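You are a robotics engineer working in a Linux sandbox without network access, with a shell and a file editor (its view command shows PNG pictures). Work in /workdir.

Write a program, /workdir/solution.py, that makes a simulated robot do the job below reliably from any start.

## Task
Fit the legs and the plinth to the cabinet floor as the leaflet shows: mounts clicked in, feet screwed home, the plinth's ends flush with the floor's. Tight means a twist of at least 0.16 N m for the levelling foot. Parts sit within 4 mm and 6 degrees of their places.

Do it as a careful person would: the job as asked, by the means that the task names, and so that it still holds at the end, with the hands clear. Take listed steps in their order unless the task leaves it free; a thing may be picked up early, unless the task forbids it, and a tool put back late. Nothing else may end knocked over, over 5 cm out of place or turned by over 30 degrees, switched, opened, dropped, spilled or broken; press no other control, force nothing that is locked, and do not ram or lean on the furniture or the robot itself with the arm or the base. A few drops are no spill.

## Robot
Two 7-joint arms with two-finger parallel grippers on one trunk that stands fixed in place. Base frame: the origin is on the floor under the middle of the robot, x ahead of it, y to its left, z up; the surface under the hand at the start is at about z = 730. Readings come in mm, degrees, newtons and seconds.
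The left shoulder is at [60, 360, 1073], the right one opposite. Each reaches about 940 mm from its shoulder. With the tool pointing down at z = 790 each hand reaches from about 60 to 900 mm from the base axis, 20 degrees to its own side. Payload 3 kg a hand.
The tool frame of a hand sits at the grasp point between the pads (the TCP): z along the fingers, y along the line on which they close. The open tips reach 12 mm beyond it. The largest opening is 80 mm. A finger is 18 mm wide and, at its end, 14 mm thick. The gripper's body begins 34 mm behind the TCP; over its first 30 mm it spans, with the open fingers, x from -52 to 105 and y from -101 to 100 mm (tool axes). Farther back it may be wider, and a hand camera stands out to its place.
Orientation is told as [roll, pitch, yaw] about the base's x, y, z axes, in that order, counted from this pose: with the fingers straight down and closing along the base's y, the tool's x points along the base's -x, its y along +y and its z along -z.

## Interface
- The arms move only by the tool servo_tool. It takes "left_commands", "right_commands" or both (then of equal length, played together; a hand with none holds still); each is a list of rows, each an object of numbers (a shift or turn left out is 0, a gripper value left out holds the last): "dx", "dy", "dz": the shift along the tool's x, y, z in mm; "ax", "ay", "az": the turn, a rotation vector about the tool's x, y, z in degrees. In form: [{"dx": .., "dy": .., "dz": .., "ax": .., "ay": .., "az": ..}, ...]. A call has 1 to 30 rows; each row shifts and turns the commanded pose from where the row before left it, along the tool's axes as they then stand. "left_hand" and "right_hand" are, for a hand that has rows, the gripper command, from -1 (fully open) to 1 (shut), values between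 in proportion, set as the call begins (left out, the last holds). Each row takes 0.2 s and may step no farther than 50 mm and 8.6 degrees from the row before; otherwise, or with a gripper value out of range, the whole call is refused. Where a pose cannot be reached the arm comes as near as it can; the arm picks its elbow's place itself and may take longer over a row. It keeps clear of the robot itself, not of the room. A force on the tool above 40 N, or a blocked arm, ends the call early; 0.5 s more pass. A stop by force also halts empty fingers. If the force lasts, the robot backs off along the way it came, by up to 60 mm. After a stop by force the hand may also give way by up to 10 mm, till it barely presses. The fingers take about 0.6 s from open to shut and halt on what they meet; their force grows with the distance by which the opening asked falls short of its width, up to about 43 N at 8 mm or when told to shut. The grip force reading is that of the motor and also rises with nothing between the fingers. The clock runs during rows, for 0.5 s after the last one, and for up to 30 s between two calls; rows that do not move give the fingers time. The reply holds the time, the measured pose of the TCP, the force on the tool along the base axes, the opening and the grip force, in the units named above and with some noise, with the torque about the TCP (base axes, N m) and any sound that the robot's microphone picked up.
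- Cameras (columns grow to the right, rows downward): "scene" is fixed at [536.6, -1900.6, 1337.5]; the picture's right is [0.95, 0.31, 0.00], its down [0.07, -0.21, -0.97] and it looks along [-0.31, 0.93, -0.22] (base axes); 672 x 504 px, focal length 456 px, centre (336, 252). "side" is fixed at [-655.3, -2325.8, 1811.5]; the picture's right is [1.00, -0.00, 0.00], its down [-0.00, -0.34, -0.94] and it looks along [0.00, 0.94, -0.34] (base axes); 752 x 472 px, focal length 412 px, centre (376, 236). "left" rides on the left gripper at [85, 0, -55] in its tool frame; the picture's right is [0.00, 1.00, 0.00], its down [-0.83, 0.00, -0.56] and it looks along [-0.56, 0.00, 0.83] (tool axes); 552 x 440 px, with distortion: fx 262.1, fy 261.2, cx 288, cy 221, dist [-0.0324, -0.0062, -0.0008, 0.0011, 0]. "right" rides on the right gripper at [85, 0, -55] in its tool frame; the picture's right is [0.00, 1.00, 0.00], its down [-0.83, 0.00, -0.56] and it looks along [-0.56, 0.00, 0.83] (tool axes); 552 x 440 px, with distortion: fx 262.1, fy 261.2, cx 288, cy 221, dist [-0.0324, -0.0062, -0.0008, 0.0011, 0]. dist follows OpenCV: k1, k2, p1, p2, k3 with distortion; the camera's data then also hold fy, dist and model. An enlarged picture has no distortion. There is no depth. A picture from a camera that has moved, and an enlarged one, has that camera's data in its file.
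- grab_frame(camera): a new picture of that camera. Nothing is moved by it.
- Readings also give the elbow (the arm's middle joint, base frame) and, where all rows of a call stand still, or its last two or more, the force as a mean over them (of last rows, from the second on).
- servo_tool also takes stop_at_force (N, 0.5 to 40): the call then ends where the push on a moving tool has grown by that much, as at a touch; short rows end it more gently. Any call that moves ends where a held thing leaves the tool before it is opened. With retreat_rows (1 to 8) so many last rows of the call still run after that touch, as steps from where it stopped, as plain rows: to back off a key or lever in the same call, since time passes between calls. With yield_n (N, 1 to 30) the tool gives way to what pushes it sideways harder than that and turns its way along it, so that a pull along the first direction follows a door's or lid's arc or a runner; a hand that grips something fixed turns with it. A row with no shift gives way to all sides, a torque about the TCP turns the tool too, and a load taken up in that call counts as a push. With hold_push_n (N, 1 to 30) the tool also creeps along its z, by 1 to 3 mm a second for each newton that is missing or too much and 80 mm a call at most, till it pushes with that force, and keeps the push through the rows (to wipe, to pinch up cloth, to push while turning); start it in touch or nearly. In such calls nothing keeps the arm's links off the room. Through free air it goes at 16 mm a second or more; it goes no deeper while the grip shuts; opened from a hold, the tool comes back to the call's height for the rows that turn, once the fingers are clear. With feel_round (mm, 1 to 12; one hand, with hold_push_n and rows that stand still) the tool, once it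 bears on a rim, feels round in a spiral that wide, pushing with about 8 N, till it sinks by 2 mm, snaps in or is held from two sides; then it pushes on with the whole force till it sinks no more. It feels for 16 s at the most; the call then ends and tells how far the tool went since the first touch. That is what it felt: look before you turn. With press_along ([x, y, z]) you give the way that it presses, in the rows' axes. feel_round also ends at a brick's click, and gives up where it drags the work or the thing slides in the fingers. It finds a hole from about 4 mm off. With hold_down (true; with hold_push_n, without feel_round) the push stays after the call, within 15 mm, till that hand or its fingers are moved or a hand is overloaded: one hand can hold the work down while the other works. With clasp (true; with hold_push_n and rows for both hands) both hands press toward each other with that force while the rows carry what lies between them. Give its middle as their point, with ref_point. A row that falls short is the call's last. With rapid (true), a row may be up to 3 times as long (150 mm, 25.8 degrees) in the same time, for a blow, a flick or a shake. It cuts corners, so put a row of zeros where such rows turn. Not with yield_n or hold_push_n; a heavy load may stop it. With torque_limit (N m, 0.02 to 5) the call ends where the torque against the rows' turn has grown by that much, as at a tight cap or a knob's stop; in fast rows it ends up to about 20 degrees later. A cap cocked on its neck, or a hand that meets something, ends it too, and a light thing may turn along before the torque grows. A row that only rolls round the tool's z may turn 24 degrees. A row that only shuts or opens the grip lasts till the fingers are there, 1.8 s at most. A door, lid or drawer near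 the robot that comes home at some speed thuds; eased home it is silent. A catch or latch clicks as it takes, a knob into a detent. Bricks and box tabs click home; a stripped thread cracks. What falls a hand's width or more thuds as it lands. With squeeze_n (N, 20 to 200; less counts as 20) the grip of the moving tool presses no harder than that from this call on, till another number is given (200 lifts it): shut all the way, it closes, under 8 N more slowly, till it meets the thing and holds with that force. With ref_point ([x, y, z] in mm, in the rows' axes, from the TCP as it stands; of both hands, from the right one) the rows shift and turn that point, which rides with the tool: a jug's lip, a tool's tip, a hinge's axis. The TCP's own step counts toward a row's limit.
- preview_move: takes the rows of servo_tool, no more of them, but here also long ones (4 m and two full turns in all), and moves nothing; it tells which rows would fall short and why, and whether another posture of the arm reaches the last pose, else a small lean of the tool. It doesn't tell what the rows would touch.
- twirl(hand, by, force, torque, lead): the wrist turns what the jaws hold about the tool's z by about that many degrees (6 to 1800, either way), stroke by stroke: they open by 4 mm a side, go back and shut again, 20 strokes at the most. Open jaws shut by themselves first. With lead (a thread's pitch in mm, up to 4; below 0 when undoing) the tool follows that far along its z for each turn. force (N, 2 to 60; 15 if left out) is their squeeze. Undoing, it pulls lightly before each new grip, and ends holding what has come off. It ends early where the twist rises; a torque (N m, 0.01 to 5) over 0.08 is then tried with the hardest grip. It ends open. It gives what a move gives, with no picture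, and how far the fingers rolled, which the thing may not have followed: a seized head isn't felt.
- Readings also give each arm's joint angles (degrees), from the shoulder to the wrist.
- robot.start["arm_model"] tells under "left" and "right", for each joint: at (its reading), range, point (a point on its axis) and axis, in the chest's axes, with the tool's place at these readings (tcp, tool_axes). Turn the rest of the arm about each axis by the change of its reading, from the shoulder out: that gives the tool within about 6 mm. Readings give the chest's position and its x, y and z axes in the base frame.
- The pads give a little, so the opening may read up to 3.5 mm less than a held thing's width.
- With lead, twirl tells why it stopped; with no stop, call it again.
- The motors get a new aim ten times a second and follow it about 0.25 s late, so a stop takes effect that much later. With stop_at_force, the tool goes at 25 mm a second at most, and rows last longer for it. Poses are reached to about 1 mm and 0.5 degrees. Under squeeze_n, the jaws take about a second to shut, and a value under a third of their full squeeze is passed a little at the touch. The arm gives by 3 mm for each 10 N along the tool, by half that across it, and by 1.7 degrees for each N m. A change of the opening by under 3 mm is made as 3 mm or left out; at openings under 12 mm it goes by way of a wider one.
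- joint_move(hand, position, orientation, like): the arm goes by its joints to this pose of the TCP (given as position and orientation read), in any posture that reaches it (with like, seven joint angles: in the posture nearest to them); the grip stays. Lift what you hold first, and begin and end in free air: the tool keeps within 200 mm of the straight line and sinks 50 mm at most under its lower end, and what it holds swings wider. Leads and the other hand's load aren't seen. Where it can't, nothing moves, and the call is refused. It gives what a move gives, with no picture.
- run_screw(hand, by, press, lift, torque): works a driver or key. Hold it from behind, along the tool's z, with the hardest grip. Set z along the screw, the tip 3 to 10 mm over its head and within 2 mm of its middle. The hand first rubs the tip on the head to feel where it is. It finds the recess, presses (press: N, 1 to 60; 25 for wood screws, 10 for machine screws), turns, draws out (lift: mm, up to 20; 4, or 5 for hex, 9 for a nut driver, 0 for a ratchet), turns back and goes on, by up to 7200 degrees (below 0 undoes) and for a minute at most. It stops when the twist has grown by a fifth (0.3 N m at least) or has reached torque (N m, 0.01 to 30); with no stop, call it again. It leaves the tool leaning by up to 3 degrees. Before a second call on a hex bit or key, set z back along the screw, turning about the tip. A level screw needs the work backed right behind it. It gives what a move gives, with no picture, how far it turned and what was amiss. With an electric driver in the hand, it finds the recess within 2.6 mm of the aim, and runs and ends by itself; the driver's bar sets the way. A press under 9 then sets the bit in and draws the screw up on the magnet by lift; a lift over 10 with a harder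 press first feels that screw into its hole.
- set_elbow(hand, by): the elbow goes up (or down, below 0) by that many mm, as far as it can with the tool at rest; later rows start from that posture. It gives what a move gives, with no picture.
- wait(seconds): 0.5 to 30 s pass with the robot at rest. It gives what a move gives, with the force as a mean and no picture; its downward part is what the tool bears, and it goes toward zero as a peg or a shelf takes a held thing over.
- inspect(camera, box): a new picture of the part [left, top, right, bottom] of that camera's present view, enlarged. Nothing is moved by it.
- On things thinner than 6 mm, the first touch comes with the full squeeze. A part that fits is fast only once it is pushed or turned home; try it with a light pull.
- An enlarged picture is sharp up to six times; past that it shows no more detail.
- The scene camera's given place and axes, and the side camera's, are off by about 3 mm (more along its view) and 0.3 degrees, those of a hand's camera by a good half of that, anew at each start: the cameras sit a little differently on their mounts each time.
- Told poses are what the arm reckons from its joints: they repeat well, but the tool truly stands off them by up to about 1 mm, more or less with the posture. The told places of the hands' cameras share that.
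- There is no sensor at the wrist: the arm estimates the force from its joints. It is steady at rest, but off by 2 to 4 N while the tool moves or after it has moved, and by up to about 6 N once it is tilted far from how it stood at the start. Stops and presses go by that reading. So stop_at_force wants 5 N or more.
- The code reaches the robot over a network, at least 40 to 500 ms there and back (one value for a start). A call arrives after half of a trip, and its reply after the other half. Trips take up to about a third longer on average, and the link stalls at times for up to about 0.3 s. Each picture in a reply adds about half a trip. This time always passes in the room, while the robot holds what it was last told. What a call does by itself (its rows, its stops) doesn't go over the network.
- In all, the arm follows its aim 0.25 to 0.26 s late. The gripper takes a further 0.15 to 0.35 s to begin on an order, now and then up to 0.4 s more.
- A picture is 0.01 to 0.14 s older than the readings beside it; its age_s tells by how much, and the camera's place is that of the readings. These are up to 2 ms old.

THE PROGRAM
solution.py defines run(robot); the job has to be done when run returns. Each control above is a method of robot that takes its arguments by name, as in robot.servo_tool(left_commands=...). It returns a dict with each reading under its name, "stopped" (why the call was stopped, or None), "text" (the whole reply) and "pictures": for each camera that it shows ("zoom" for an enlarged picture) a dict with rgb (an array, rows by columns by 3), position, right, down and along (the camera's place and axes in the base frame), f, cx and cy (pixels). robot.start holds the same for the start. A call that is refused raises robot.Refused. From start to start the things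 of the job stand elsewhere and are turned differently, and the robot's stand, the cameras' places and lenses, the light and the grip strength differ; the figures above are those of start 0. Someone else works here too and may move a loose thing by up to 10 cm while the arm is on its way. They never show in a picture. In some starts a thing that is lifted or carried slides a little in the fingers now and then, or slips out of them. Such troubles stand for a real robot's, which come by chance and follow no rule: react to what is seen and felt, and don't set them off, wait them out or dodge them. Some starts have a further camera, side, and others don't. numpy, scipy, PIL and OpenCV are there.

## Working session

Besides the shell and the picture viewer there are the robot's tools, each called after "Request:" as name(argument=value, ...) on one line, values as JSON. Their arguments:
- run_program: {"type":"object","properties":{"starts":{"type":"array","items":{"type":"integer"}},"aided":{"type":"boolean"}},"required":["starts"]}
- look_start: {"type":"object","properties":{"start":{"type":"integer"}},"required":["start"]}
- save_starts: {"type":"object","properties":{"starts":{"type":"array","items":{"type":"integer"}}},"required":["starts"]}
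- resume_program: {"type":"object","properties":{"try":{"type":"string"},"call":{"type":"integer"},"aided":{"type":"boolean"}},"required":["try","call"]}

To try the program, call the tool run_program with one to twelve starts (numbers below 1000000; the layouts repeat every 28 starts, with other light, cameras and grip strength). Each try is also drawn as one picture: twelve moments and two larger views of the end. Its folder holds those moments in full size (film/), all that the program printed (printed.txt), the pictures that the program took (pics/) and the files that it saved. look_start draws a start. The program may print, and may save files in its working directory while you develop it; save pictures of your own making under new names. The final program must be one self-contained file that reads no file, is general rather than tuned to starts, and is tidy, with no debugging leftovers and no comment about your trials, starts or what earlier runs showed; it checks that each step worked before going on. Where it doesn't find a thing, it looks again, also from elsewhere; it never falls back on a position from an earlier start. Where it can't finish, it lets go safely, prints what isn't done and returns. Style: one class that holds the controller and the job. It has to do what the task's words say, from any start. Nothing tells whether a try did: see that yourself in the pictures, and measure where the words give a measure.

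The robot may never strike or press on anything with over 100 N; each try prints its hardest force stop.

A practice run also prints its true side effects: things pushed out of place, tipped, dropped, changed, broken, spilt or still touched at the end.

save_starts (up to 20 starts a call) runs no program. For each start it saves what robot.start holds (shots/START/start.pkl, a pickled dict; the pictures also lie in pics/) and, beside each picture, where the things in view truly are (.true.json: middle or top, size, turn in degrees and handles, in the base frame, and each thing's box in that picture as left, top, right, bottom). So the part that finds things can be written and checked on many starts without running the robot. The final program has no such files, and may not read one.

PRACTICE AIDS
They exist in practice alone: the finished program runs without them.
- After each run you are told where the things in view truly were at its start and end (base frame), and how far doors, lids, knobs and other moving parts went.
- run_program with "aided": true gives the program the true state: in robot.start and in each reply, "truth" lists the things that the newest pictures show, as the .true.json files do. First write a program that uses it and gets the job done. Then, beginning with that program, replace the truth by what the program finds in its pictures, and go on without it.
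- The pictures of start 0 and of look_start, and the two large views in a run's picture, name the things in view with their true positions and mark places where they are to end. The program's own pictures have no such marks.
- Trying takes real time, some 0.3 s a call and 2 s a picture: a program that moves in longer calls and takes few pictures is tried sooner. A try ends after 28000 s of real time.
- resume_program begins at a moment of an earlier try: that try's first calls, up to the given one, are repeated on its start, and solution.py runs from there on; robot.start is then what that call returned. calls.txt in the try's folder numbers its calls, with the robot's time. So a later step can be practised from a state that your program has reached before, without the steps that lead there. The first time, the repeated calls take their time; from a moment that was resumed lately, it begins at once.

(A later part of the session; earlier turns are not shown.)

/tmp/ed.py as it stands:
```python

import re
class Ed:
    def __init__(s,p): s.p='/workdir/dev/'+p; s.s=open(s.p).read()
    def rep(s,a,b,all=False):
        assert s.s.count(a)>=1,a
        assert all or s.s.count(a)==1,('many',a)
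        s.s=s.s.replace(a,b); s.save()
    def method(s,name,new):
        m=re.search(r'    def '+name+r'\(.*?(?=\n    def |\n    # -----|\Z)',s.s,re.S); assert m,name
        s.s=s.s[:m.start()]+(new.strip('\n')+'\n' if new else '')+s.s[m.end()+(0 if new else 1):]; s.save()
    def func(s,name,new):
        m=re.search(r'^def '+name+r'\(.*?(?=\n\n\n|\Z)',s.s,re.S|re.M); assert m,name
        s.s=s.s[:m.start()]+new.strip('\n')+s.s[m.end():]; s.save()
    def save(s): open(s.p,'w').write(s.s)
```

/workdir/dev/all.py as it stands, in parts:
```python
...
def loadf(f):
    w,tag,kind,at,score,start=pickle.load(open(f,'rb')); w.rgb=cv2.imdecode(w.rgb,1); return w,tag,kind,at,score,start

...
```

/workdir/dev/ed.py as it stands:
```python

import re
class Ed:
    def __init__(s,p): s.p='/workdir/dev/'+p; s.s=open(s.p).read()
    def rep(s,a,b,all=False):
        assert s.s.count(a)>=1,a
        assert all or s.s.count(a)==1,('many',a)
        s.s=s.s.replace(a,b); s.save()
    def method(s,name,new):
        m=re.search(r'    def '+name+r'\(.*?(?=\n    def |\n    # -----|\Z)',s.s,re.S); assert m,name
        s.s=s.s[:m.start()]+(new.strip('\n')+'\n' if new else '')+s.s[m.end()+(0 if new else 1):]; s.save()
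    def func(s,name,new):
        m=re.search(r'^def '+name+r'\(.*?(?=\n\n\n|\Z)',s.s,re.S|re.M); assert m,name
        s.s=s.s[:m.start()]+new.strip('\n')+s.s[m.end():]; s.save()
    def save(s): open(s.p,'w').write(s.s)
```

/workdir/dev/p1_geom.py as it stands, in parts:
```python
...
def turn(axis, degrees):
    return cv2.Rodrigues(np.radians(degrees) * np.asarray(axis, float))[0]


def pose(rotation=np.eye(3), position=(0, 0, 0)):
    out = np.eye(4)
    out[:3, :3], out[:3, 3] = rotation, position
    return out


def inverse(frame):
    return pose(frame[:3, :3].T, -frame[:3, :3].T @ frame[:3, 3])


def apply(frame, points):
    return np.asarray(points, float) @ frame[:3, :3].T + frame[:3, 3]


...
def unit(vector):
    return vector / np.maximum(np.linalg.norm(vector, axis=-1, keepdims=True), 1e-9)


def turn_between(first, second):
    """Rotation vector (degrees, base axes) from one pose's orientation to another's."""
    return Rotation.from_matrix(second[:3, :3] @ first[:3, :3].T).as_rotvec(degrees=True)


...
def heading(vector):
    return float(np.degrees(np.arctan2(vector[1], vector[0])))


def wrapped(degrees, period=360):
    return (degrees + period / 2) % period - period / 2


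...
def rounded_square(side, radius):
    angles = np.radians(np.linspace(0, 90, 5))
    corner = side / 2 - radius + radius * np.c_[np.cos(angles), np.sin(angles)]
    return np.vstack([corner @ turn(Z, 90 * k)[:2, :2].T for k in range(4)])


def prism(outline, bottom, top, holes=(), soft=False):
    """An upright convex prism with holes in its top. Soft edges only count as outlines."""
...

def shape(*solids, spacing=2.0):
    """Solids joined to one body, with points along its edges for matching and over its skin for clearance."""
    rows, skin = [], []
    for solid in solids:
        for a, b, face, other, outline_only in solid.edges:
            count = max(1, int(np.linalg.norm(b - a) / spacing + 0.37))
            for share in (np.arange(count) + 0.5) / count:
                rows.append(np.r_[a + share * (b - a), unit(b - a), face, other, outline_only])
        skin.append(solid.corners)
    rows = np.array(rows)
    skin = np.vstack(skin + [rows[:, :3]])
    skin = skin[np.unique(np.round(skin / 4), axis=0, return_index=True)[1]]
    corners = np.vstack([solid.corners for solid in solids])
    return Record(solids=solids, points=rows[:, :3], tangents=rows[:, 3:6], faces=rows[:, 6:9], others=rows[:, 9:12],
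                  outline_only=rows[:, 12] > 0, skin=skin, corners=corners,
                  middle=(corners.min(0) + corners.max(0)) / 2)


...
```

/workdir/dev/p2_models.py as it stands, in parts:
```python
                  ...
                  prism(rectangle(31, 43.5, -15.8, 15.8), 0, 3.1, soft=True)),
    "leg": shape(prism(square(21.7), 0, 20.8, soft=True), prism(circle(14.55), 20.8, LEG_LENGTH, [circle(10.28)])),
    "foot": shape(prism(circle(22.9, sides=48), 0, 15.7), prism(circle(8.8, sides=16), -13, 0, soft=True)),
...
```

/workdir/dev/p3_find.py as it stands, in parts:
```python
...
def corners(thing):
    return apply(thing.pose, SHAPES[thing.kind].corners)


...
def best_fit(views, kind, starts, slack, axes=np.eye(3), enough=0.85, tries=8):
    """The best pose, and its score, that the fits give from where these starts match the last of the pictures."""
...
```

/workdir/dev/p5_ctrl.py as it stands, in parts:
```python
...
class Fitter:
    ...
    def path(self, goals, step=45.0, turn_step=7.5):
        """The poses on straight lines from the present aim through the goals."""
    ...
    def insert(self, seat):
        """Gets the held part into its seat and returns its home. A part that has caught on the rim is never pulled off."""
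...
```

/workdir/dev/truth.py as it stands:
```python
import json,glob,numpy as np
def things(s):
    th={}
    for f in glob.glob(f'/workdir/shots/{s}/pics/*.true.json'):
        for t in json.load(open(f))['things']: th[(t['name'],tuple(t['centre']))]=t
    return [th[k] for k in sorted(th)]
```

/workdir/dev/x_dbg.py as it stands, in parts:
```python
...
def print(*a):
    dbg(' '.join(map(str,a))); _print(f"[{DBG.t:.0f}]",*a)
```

View /tmp/a.png

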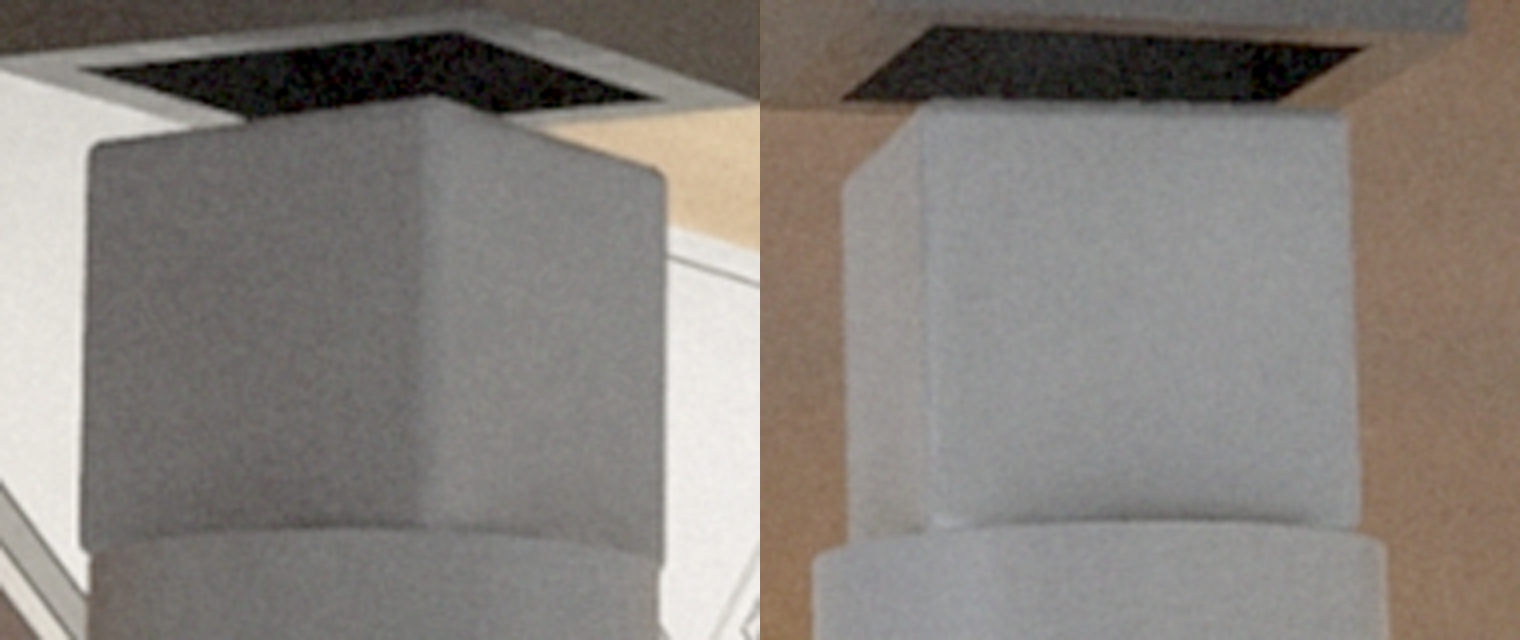

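```bash
cd /workdir && sed -i 's/"leg": shape(prism(square(21.7), 0, 20.8, soft=True), prism(circle(14.55), 20.8, LEG_LENGTH, \[circle(10.28)\])),/"leg": shape(prism(rounded_square(22.1, 1.0), 0, 20.8, soft=True),\n                 prism(circle(14.55), 20.8, LEG_LENGTH, [circle(10.28)]), spacing=1.4),/' dev/p2_models.py && cat > /tmp/v.py <<'E'
exec(open('/workdir/dev/all.py').read())
for run in ('5','14','19','21'):
    fs=sorted(glob.glob(f'/workdir/runs/032_start{run}/f*.pkl')); P=[pickle.load(open(f,'rb')) for f in fs]
    last=None
    for i,(f,p) in enumerate(zip(fs,P)):
        if p[2]=='leg' and p[1]=='line':
            v,tag,kind,at,score,start=loadf(f); side=np.linalg.norm(v.pose[:3,3]-at[:3,3])>230
            a,s=best_fit([v],'leg',[start],[2,2,6,2,2,2])
            m=loadf(fs[i+1]); mm,ms=best_fit([m[0]],'mount',[m[5]],[0.3,0.3,0.5,3,3,3])
            r=turn_between(mm,a); r[2]=wrapped(heading(a[:3,0])-heading(mm[:3,0]),90)
            ax=apply(inverse(mm),a[:3,3])
            print(run,f[-8:-4],'side' if side else 'own ',f'{s:.2f} {ms:.2f}','rot',np.round(turn_between(pose(turn(Z,heading(a[:3,0]))),a)[:2],1),round(r[2],1),'pos',np.round(a[:3,3]-mm[:3,3],2),'ray',np.round(unit(at[:3,3]-v.pose[:3,3]),2))
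E
python3 /tmp/v.py
```

```text
5 f055 own  0.87 0.88 rot [-0.7 -0.6] 0.6 pos [ 0.21  0.39 29.43] ray [ 0.09 -0.59 -0.8 ]
5 f057 side 0.88 0.78 rot [-1.1 -1.3] 2.2 pos [-1.11 -0.78 28.37] ray [ 0.95  0.25 -0.17]
5 f064 own  0.81 0.89 rot [-0.1 -0.1] -0.5 pos [-0.24  0.04 28.92] ray [ 0.49 -0.31 -0.81]
5 f066 side 0.87 0.87 rot [-0.8  0.8] -3.3 pos [-1.38 -3.78 28.18] ray [ 0.49  0.85 -0.17]
5 f069 own  0.84 0.87 rot [ 1.3 -0.8] 3.1 pos [-0.87  0.71 29.56] ray [ 0.52 -0.27 -0.81]
5 f071 side 0.87 0.86 rot [-0.  -0.4] 0.8 pos [-0.86 -1.4  28.15] ray [ 0.49  0.86 -0.17]
5 f074 own  0.81 0.86 rot [ 1.4 -0.9] 3.7 pos [-0.85  0.63 28.76] ray [ 0.52 -0.26 -0.82]
5 f076 side 0.86 0.87 rot [0.3 0. ] 1.0 pos [-1.02 -1.52 27.81] ray [ 0.49  0.86 -0.17]
5 f079 own  0.83 0.87 rot [ 1.7 -0.3] 4.2 pos [-1.13  0.61 29.41] ray [ 0.52 -0.25 -0.82]
5 f081 side 0.87 0.87 rot [0.4 0.2] 1.4 pos [-1.35 -1.68 28.33] ray [ 0.49  0.86 -0.17]
5 f084 own  0.83 0.87 rot [ 1.4 -0.9] 4.4 pos [-0.83  0.3  29.74] ray [ 0.53 -0.26 -0.81]
5 f086 side 0.87 0.87 rot [ 0.6 -0.5] 0.8 pos [-1.58 -3.28 28.66] ray [ 0.49  0.86 -0.17]
5 f092 own  0.89 0.88 rot [ 0.7 -0.1] -0.2 pos [ 0.4   0.86 28.44] ray [-0.01 -0.59 -0.81]
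5 f094 side 0.90 0.81 rot [-0.5  0.1] 0.6 pos [-2.53 -0.84 28.76] ray [ 0.95  0.26 -0.16]
14 f056 own  0.89 0.79 rot [ 0.3 -0.1] 0.5 pos [ 0.45  0.13 31.16] ray [ 0.59 -0.   -0.81]
14 f058 side 0.91 0.84 rot [-0.8 -0.1] -0.7 pos [ 1.86  2.01 30.08] ray [ 0.01 -0.99 -0.16]
19 f068 own  0.83 0.99 rot [-0.5 -0.5] -2.3 pos [ 0.88 -0.48 30.03] ray [-0.18  0.19 -0.97]
19 f070 side 0.55 0.39 rot [-0.9  0.2] 2.3 pos [ 3.08 -4.47  1.22] ray [-0.64 -0.64 -0.41]
19 f071 side 0.81 0.81 rot [ 2.4 -2.6] 2.6 pos [ 2.13  2.63 29.34] ray [-0.49 -0.86 -0.16]
19 f074 own  0.82 0.99 rot [-1.1  2.4] 4.8 pos [ 0.28  1.66 30.8 ] ray [-0.23  0.16 -0.96]
19 f076 side 0.79 0.82 rot [0.2 0.1] 1.7 pos [ 1.14  3.46 29.82] ray [-0.49 -0.85 -0.16]
19 f079 own  0.60 0.99 rot [-1.5  3.1] -2.0 pos [ 3.56 -5.39 42.14] ray [-0.24  0.15 -0.96]
19 f081 side 0.82 0.28 rot [-1.7  2.4] 2.0 pos [-11.22   0.93  -1.27] ray [-0.49 -0.86 -0.13]
19 f082 side 0.57 0.24 rot [-1.7  1.5] 0.3 pos [ 2.59 -0.21 13.92] ray [-0.48 -0.84 -0.26]
19 f083 side 0.44 0.14 rot [-1.4  2.1] -25.7 pos [158.03 -13.19  65.9 ] ray [-0.24 -0.9  -0.37]
21 f059 own  0.91 0.90 rot [0.3 0. ] 0.2 pos [-0.37  0.35 29.11] ray [ 0.56  0.15 -0.82]
21 f061 side 0.82 0.89 rot [1.  0.1] 0.7 pos [ 0.66  0.84 27.92] ray [ 0.25 -0.95 -0.16]
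```

```bash
cd /workdir && cat > /tmp/ed1.py <<'E'
import sys; sys.path.insert(0,'/workdir/dev')
from ed import Ed
e=Ed('p1_geom.py')
e.rep('''def shape(*solids''','''def square_post(side, radius, top):
    """A square prism with rounded corners. A corner shows as an edge where both of its faces are in view."""
    solid = prism(rounded_square(side, radius), 0, top, soft=True)
    for spin in (turn(Z, 90 * k) for k in range(4)):
        corner = spin @ (X + Y) * (side / 2 - 0.29 * radius)
        solid.edges.append((corner, corner + top * Z, spin @ X, spin @ -Y, True))
    return solid


def shape(*solids''')
e=Ed('p2_models.py')
e.rep('''prism(rounded_square(22.1, 1.0), 0, 20.8, soft=True),
                 prism(''','''square_post(22.1, 1.0, 20.8), prism(''')
E
python3 /tmp/ed1.py; python3 /tmp/v.py
```

```text
5 f055 own  0.89 0.88 rot [-0.8 -0.9] 1.6 pos [ 0.41  0.34 29.39] ray [ 0.09 -0.59 -0.8 ]
5 f057 side 0.83 0.78 rot [-1.  -1.5] 2.1 pos [-1.62 -0.89 28.47] ray [ 0.95  0.25 -0.17]
5 f064 own  0.77 0.89 rot [-0.1 -0.1] 0.0 pos [-0.19 -0.   28.8 ] ray [ 0.49 -0.31 -0.81]
5 f066 side 0.82 0.87 rot [-0.9  0.8] -1.9 pos [-0.78 -2.8  27.99] ray [ 0.49  0.85 -0.17]
5 f069 own  0.78 0.87 rot [ 1.4 -0.8] 2.9 pos [-0.88  0.73 29.6 ] ray [ 0.52 -0.27 -0.81]
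5 f071 side 0.81 0.86 rot [-0.  -0.6] 4.8 pos [-0.43 -0.99 28.08] ray [ 0.49  0.86 -0.17]
5 f074 own  0.75 0.86 rot [ 1.4 -0.9] 3.7 pos [-0.87  0.64 28.8 ] ray [ 0.52 -0.26 -0.82]
5 f076 side 0.82 0.87 rot [ 0.3 -0.1] 2.3 pos [-0.81 -1.22 27.77] ray [ 0.49  0.86 -0.17]
5 f079 own  0.77 0.87 rot [ 1.6 -0.4] 4.4 pos [-1.12  0.59 29.37] ray [ 0.52 -0.25 -0.82]
5 f081 side 0.82 0.87 rot [ 1.2 -0.5] 6.1 pos [-0.76 -0.98 28.24] ray [ 0.49  0.86 -0.17]
5 f084 own  0.77 0.87 rot [ 1.5 -0.9] 4.0 pos [-0.84  0.32 29.78] ray [ 0.53 -0.26 -0.81]
5 f086 side 0.83 0.87 rot [ 0.4 -0.5] 3.0 pos [-0.81 -2.01 28.41] ray [ 0.49  0.86 -0.17]
5 f092 own  0.89 0.88 rot [ 0.7 -0.1] -0.2 pos [ 0.4   0.86 28.44] ray [-0.01 -0.59 -0.81]
5 f094 side 0.87 0.81 rot [-0.6  0.3] 0.6 pos [-1.92 -0.69 28.65] ray [ 0.95  0.26 -0.16]
14 f056 own  0.89 0.79 rot [ 0.3 -0.1] 0.5 pos [ 0.45  0.13 31.16] ray [ 0.59 -0.   -0.81]
14 f058 side 0.91 0.84 rot [-0.8 -0.1] -0.7 pos [ 1.86  2.01 30.08] ray [ 0.01 -0.99 -0.16]
19 f068 own  0.80 0.99 rot [-0.5 -0.4] -3.7 pos [ 0.76 -0.45 30.07] ray [-0.18  0.19 -0.97]
19 f070 side 0.52 0.39 rot [ 0.1 -1. ] 2.5 pos [ 4.17 -3.54 -1.08] ray [-0.64 -0.64 -0.41]
19 f071 side 0.72 0.81 rot [-0.4 -1.2] 1.0 pos [ 2.63  3.47 30.24] ray [-0.49 -0.86 -0.16]
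19 f074 own  0.80 0.99 rot [-0.9  2.5] 0.0 pos [ 0.29  1.91 31.11] ray [-0.23  0.16 -0.96]
19 f076 side 0.72 0.82 rot [-0.9  0.7] 1.5 pos [ 1.39  3.96 30.22] ray [-0.49 -0.85 -0.16]
19 f079 own  0.59 0.99 rot [-1.5  3.1] -2.6 pos [ 3.55 -5.4  42.19] ray [-0.24  0.15 -0.96]
19 f081 side 0.68 0.28 rot [-1.6  2.3] 3.8 pos [-12.31  -0.95  -1.49] ray [-0.49 -0.86 -0.13]
19 f082 side 0.51 0.24 rot [-1.6  1.5] 0.3 pos [ 2.56 -0.25 13.87] ray [-0.48 -0.84 -0.26]
19 f083 side 0.30 0.14 rot [-1.3  2.9] -29.6 pos [156.51 -16.44  64.3 ] ray [-0.24 -0.9  -0.37]
21 f059 own  0.87 0.90 rot [0.3 0. ] 0.6 pos [-0.53  0.31 29.36] ray [ 0.56  0.15 -0.82]
21 f061 side 0.83 0.89 rot [0.7 0.1] 1.4 pos [ 0.25  2.24 28.16] ray [ 0.25 -0.95 -0.16]
```

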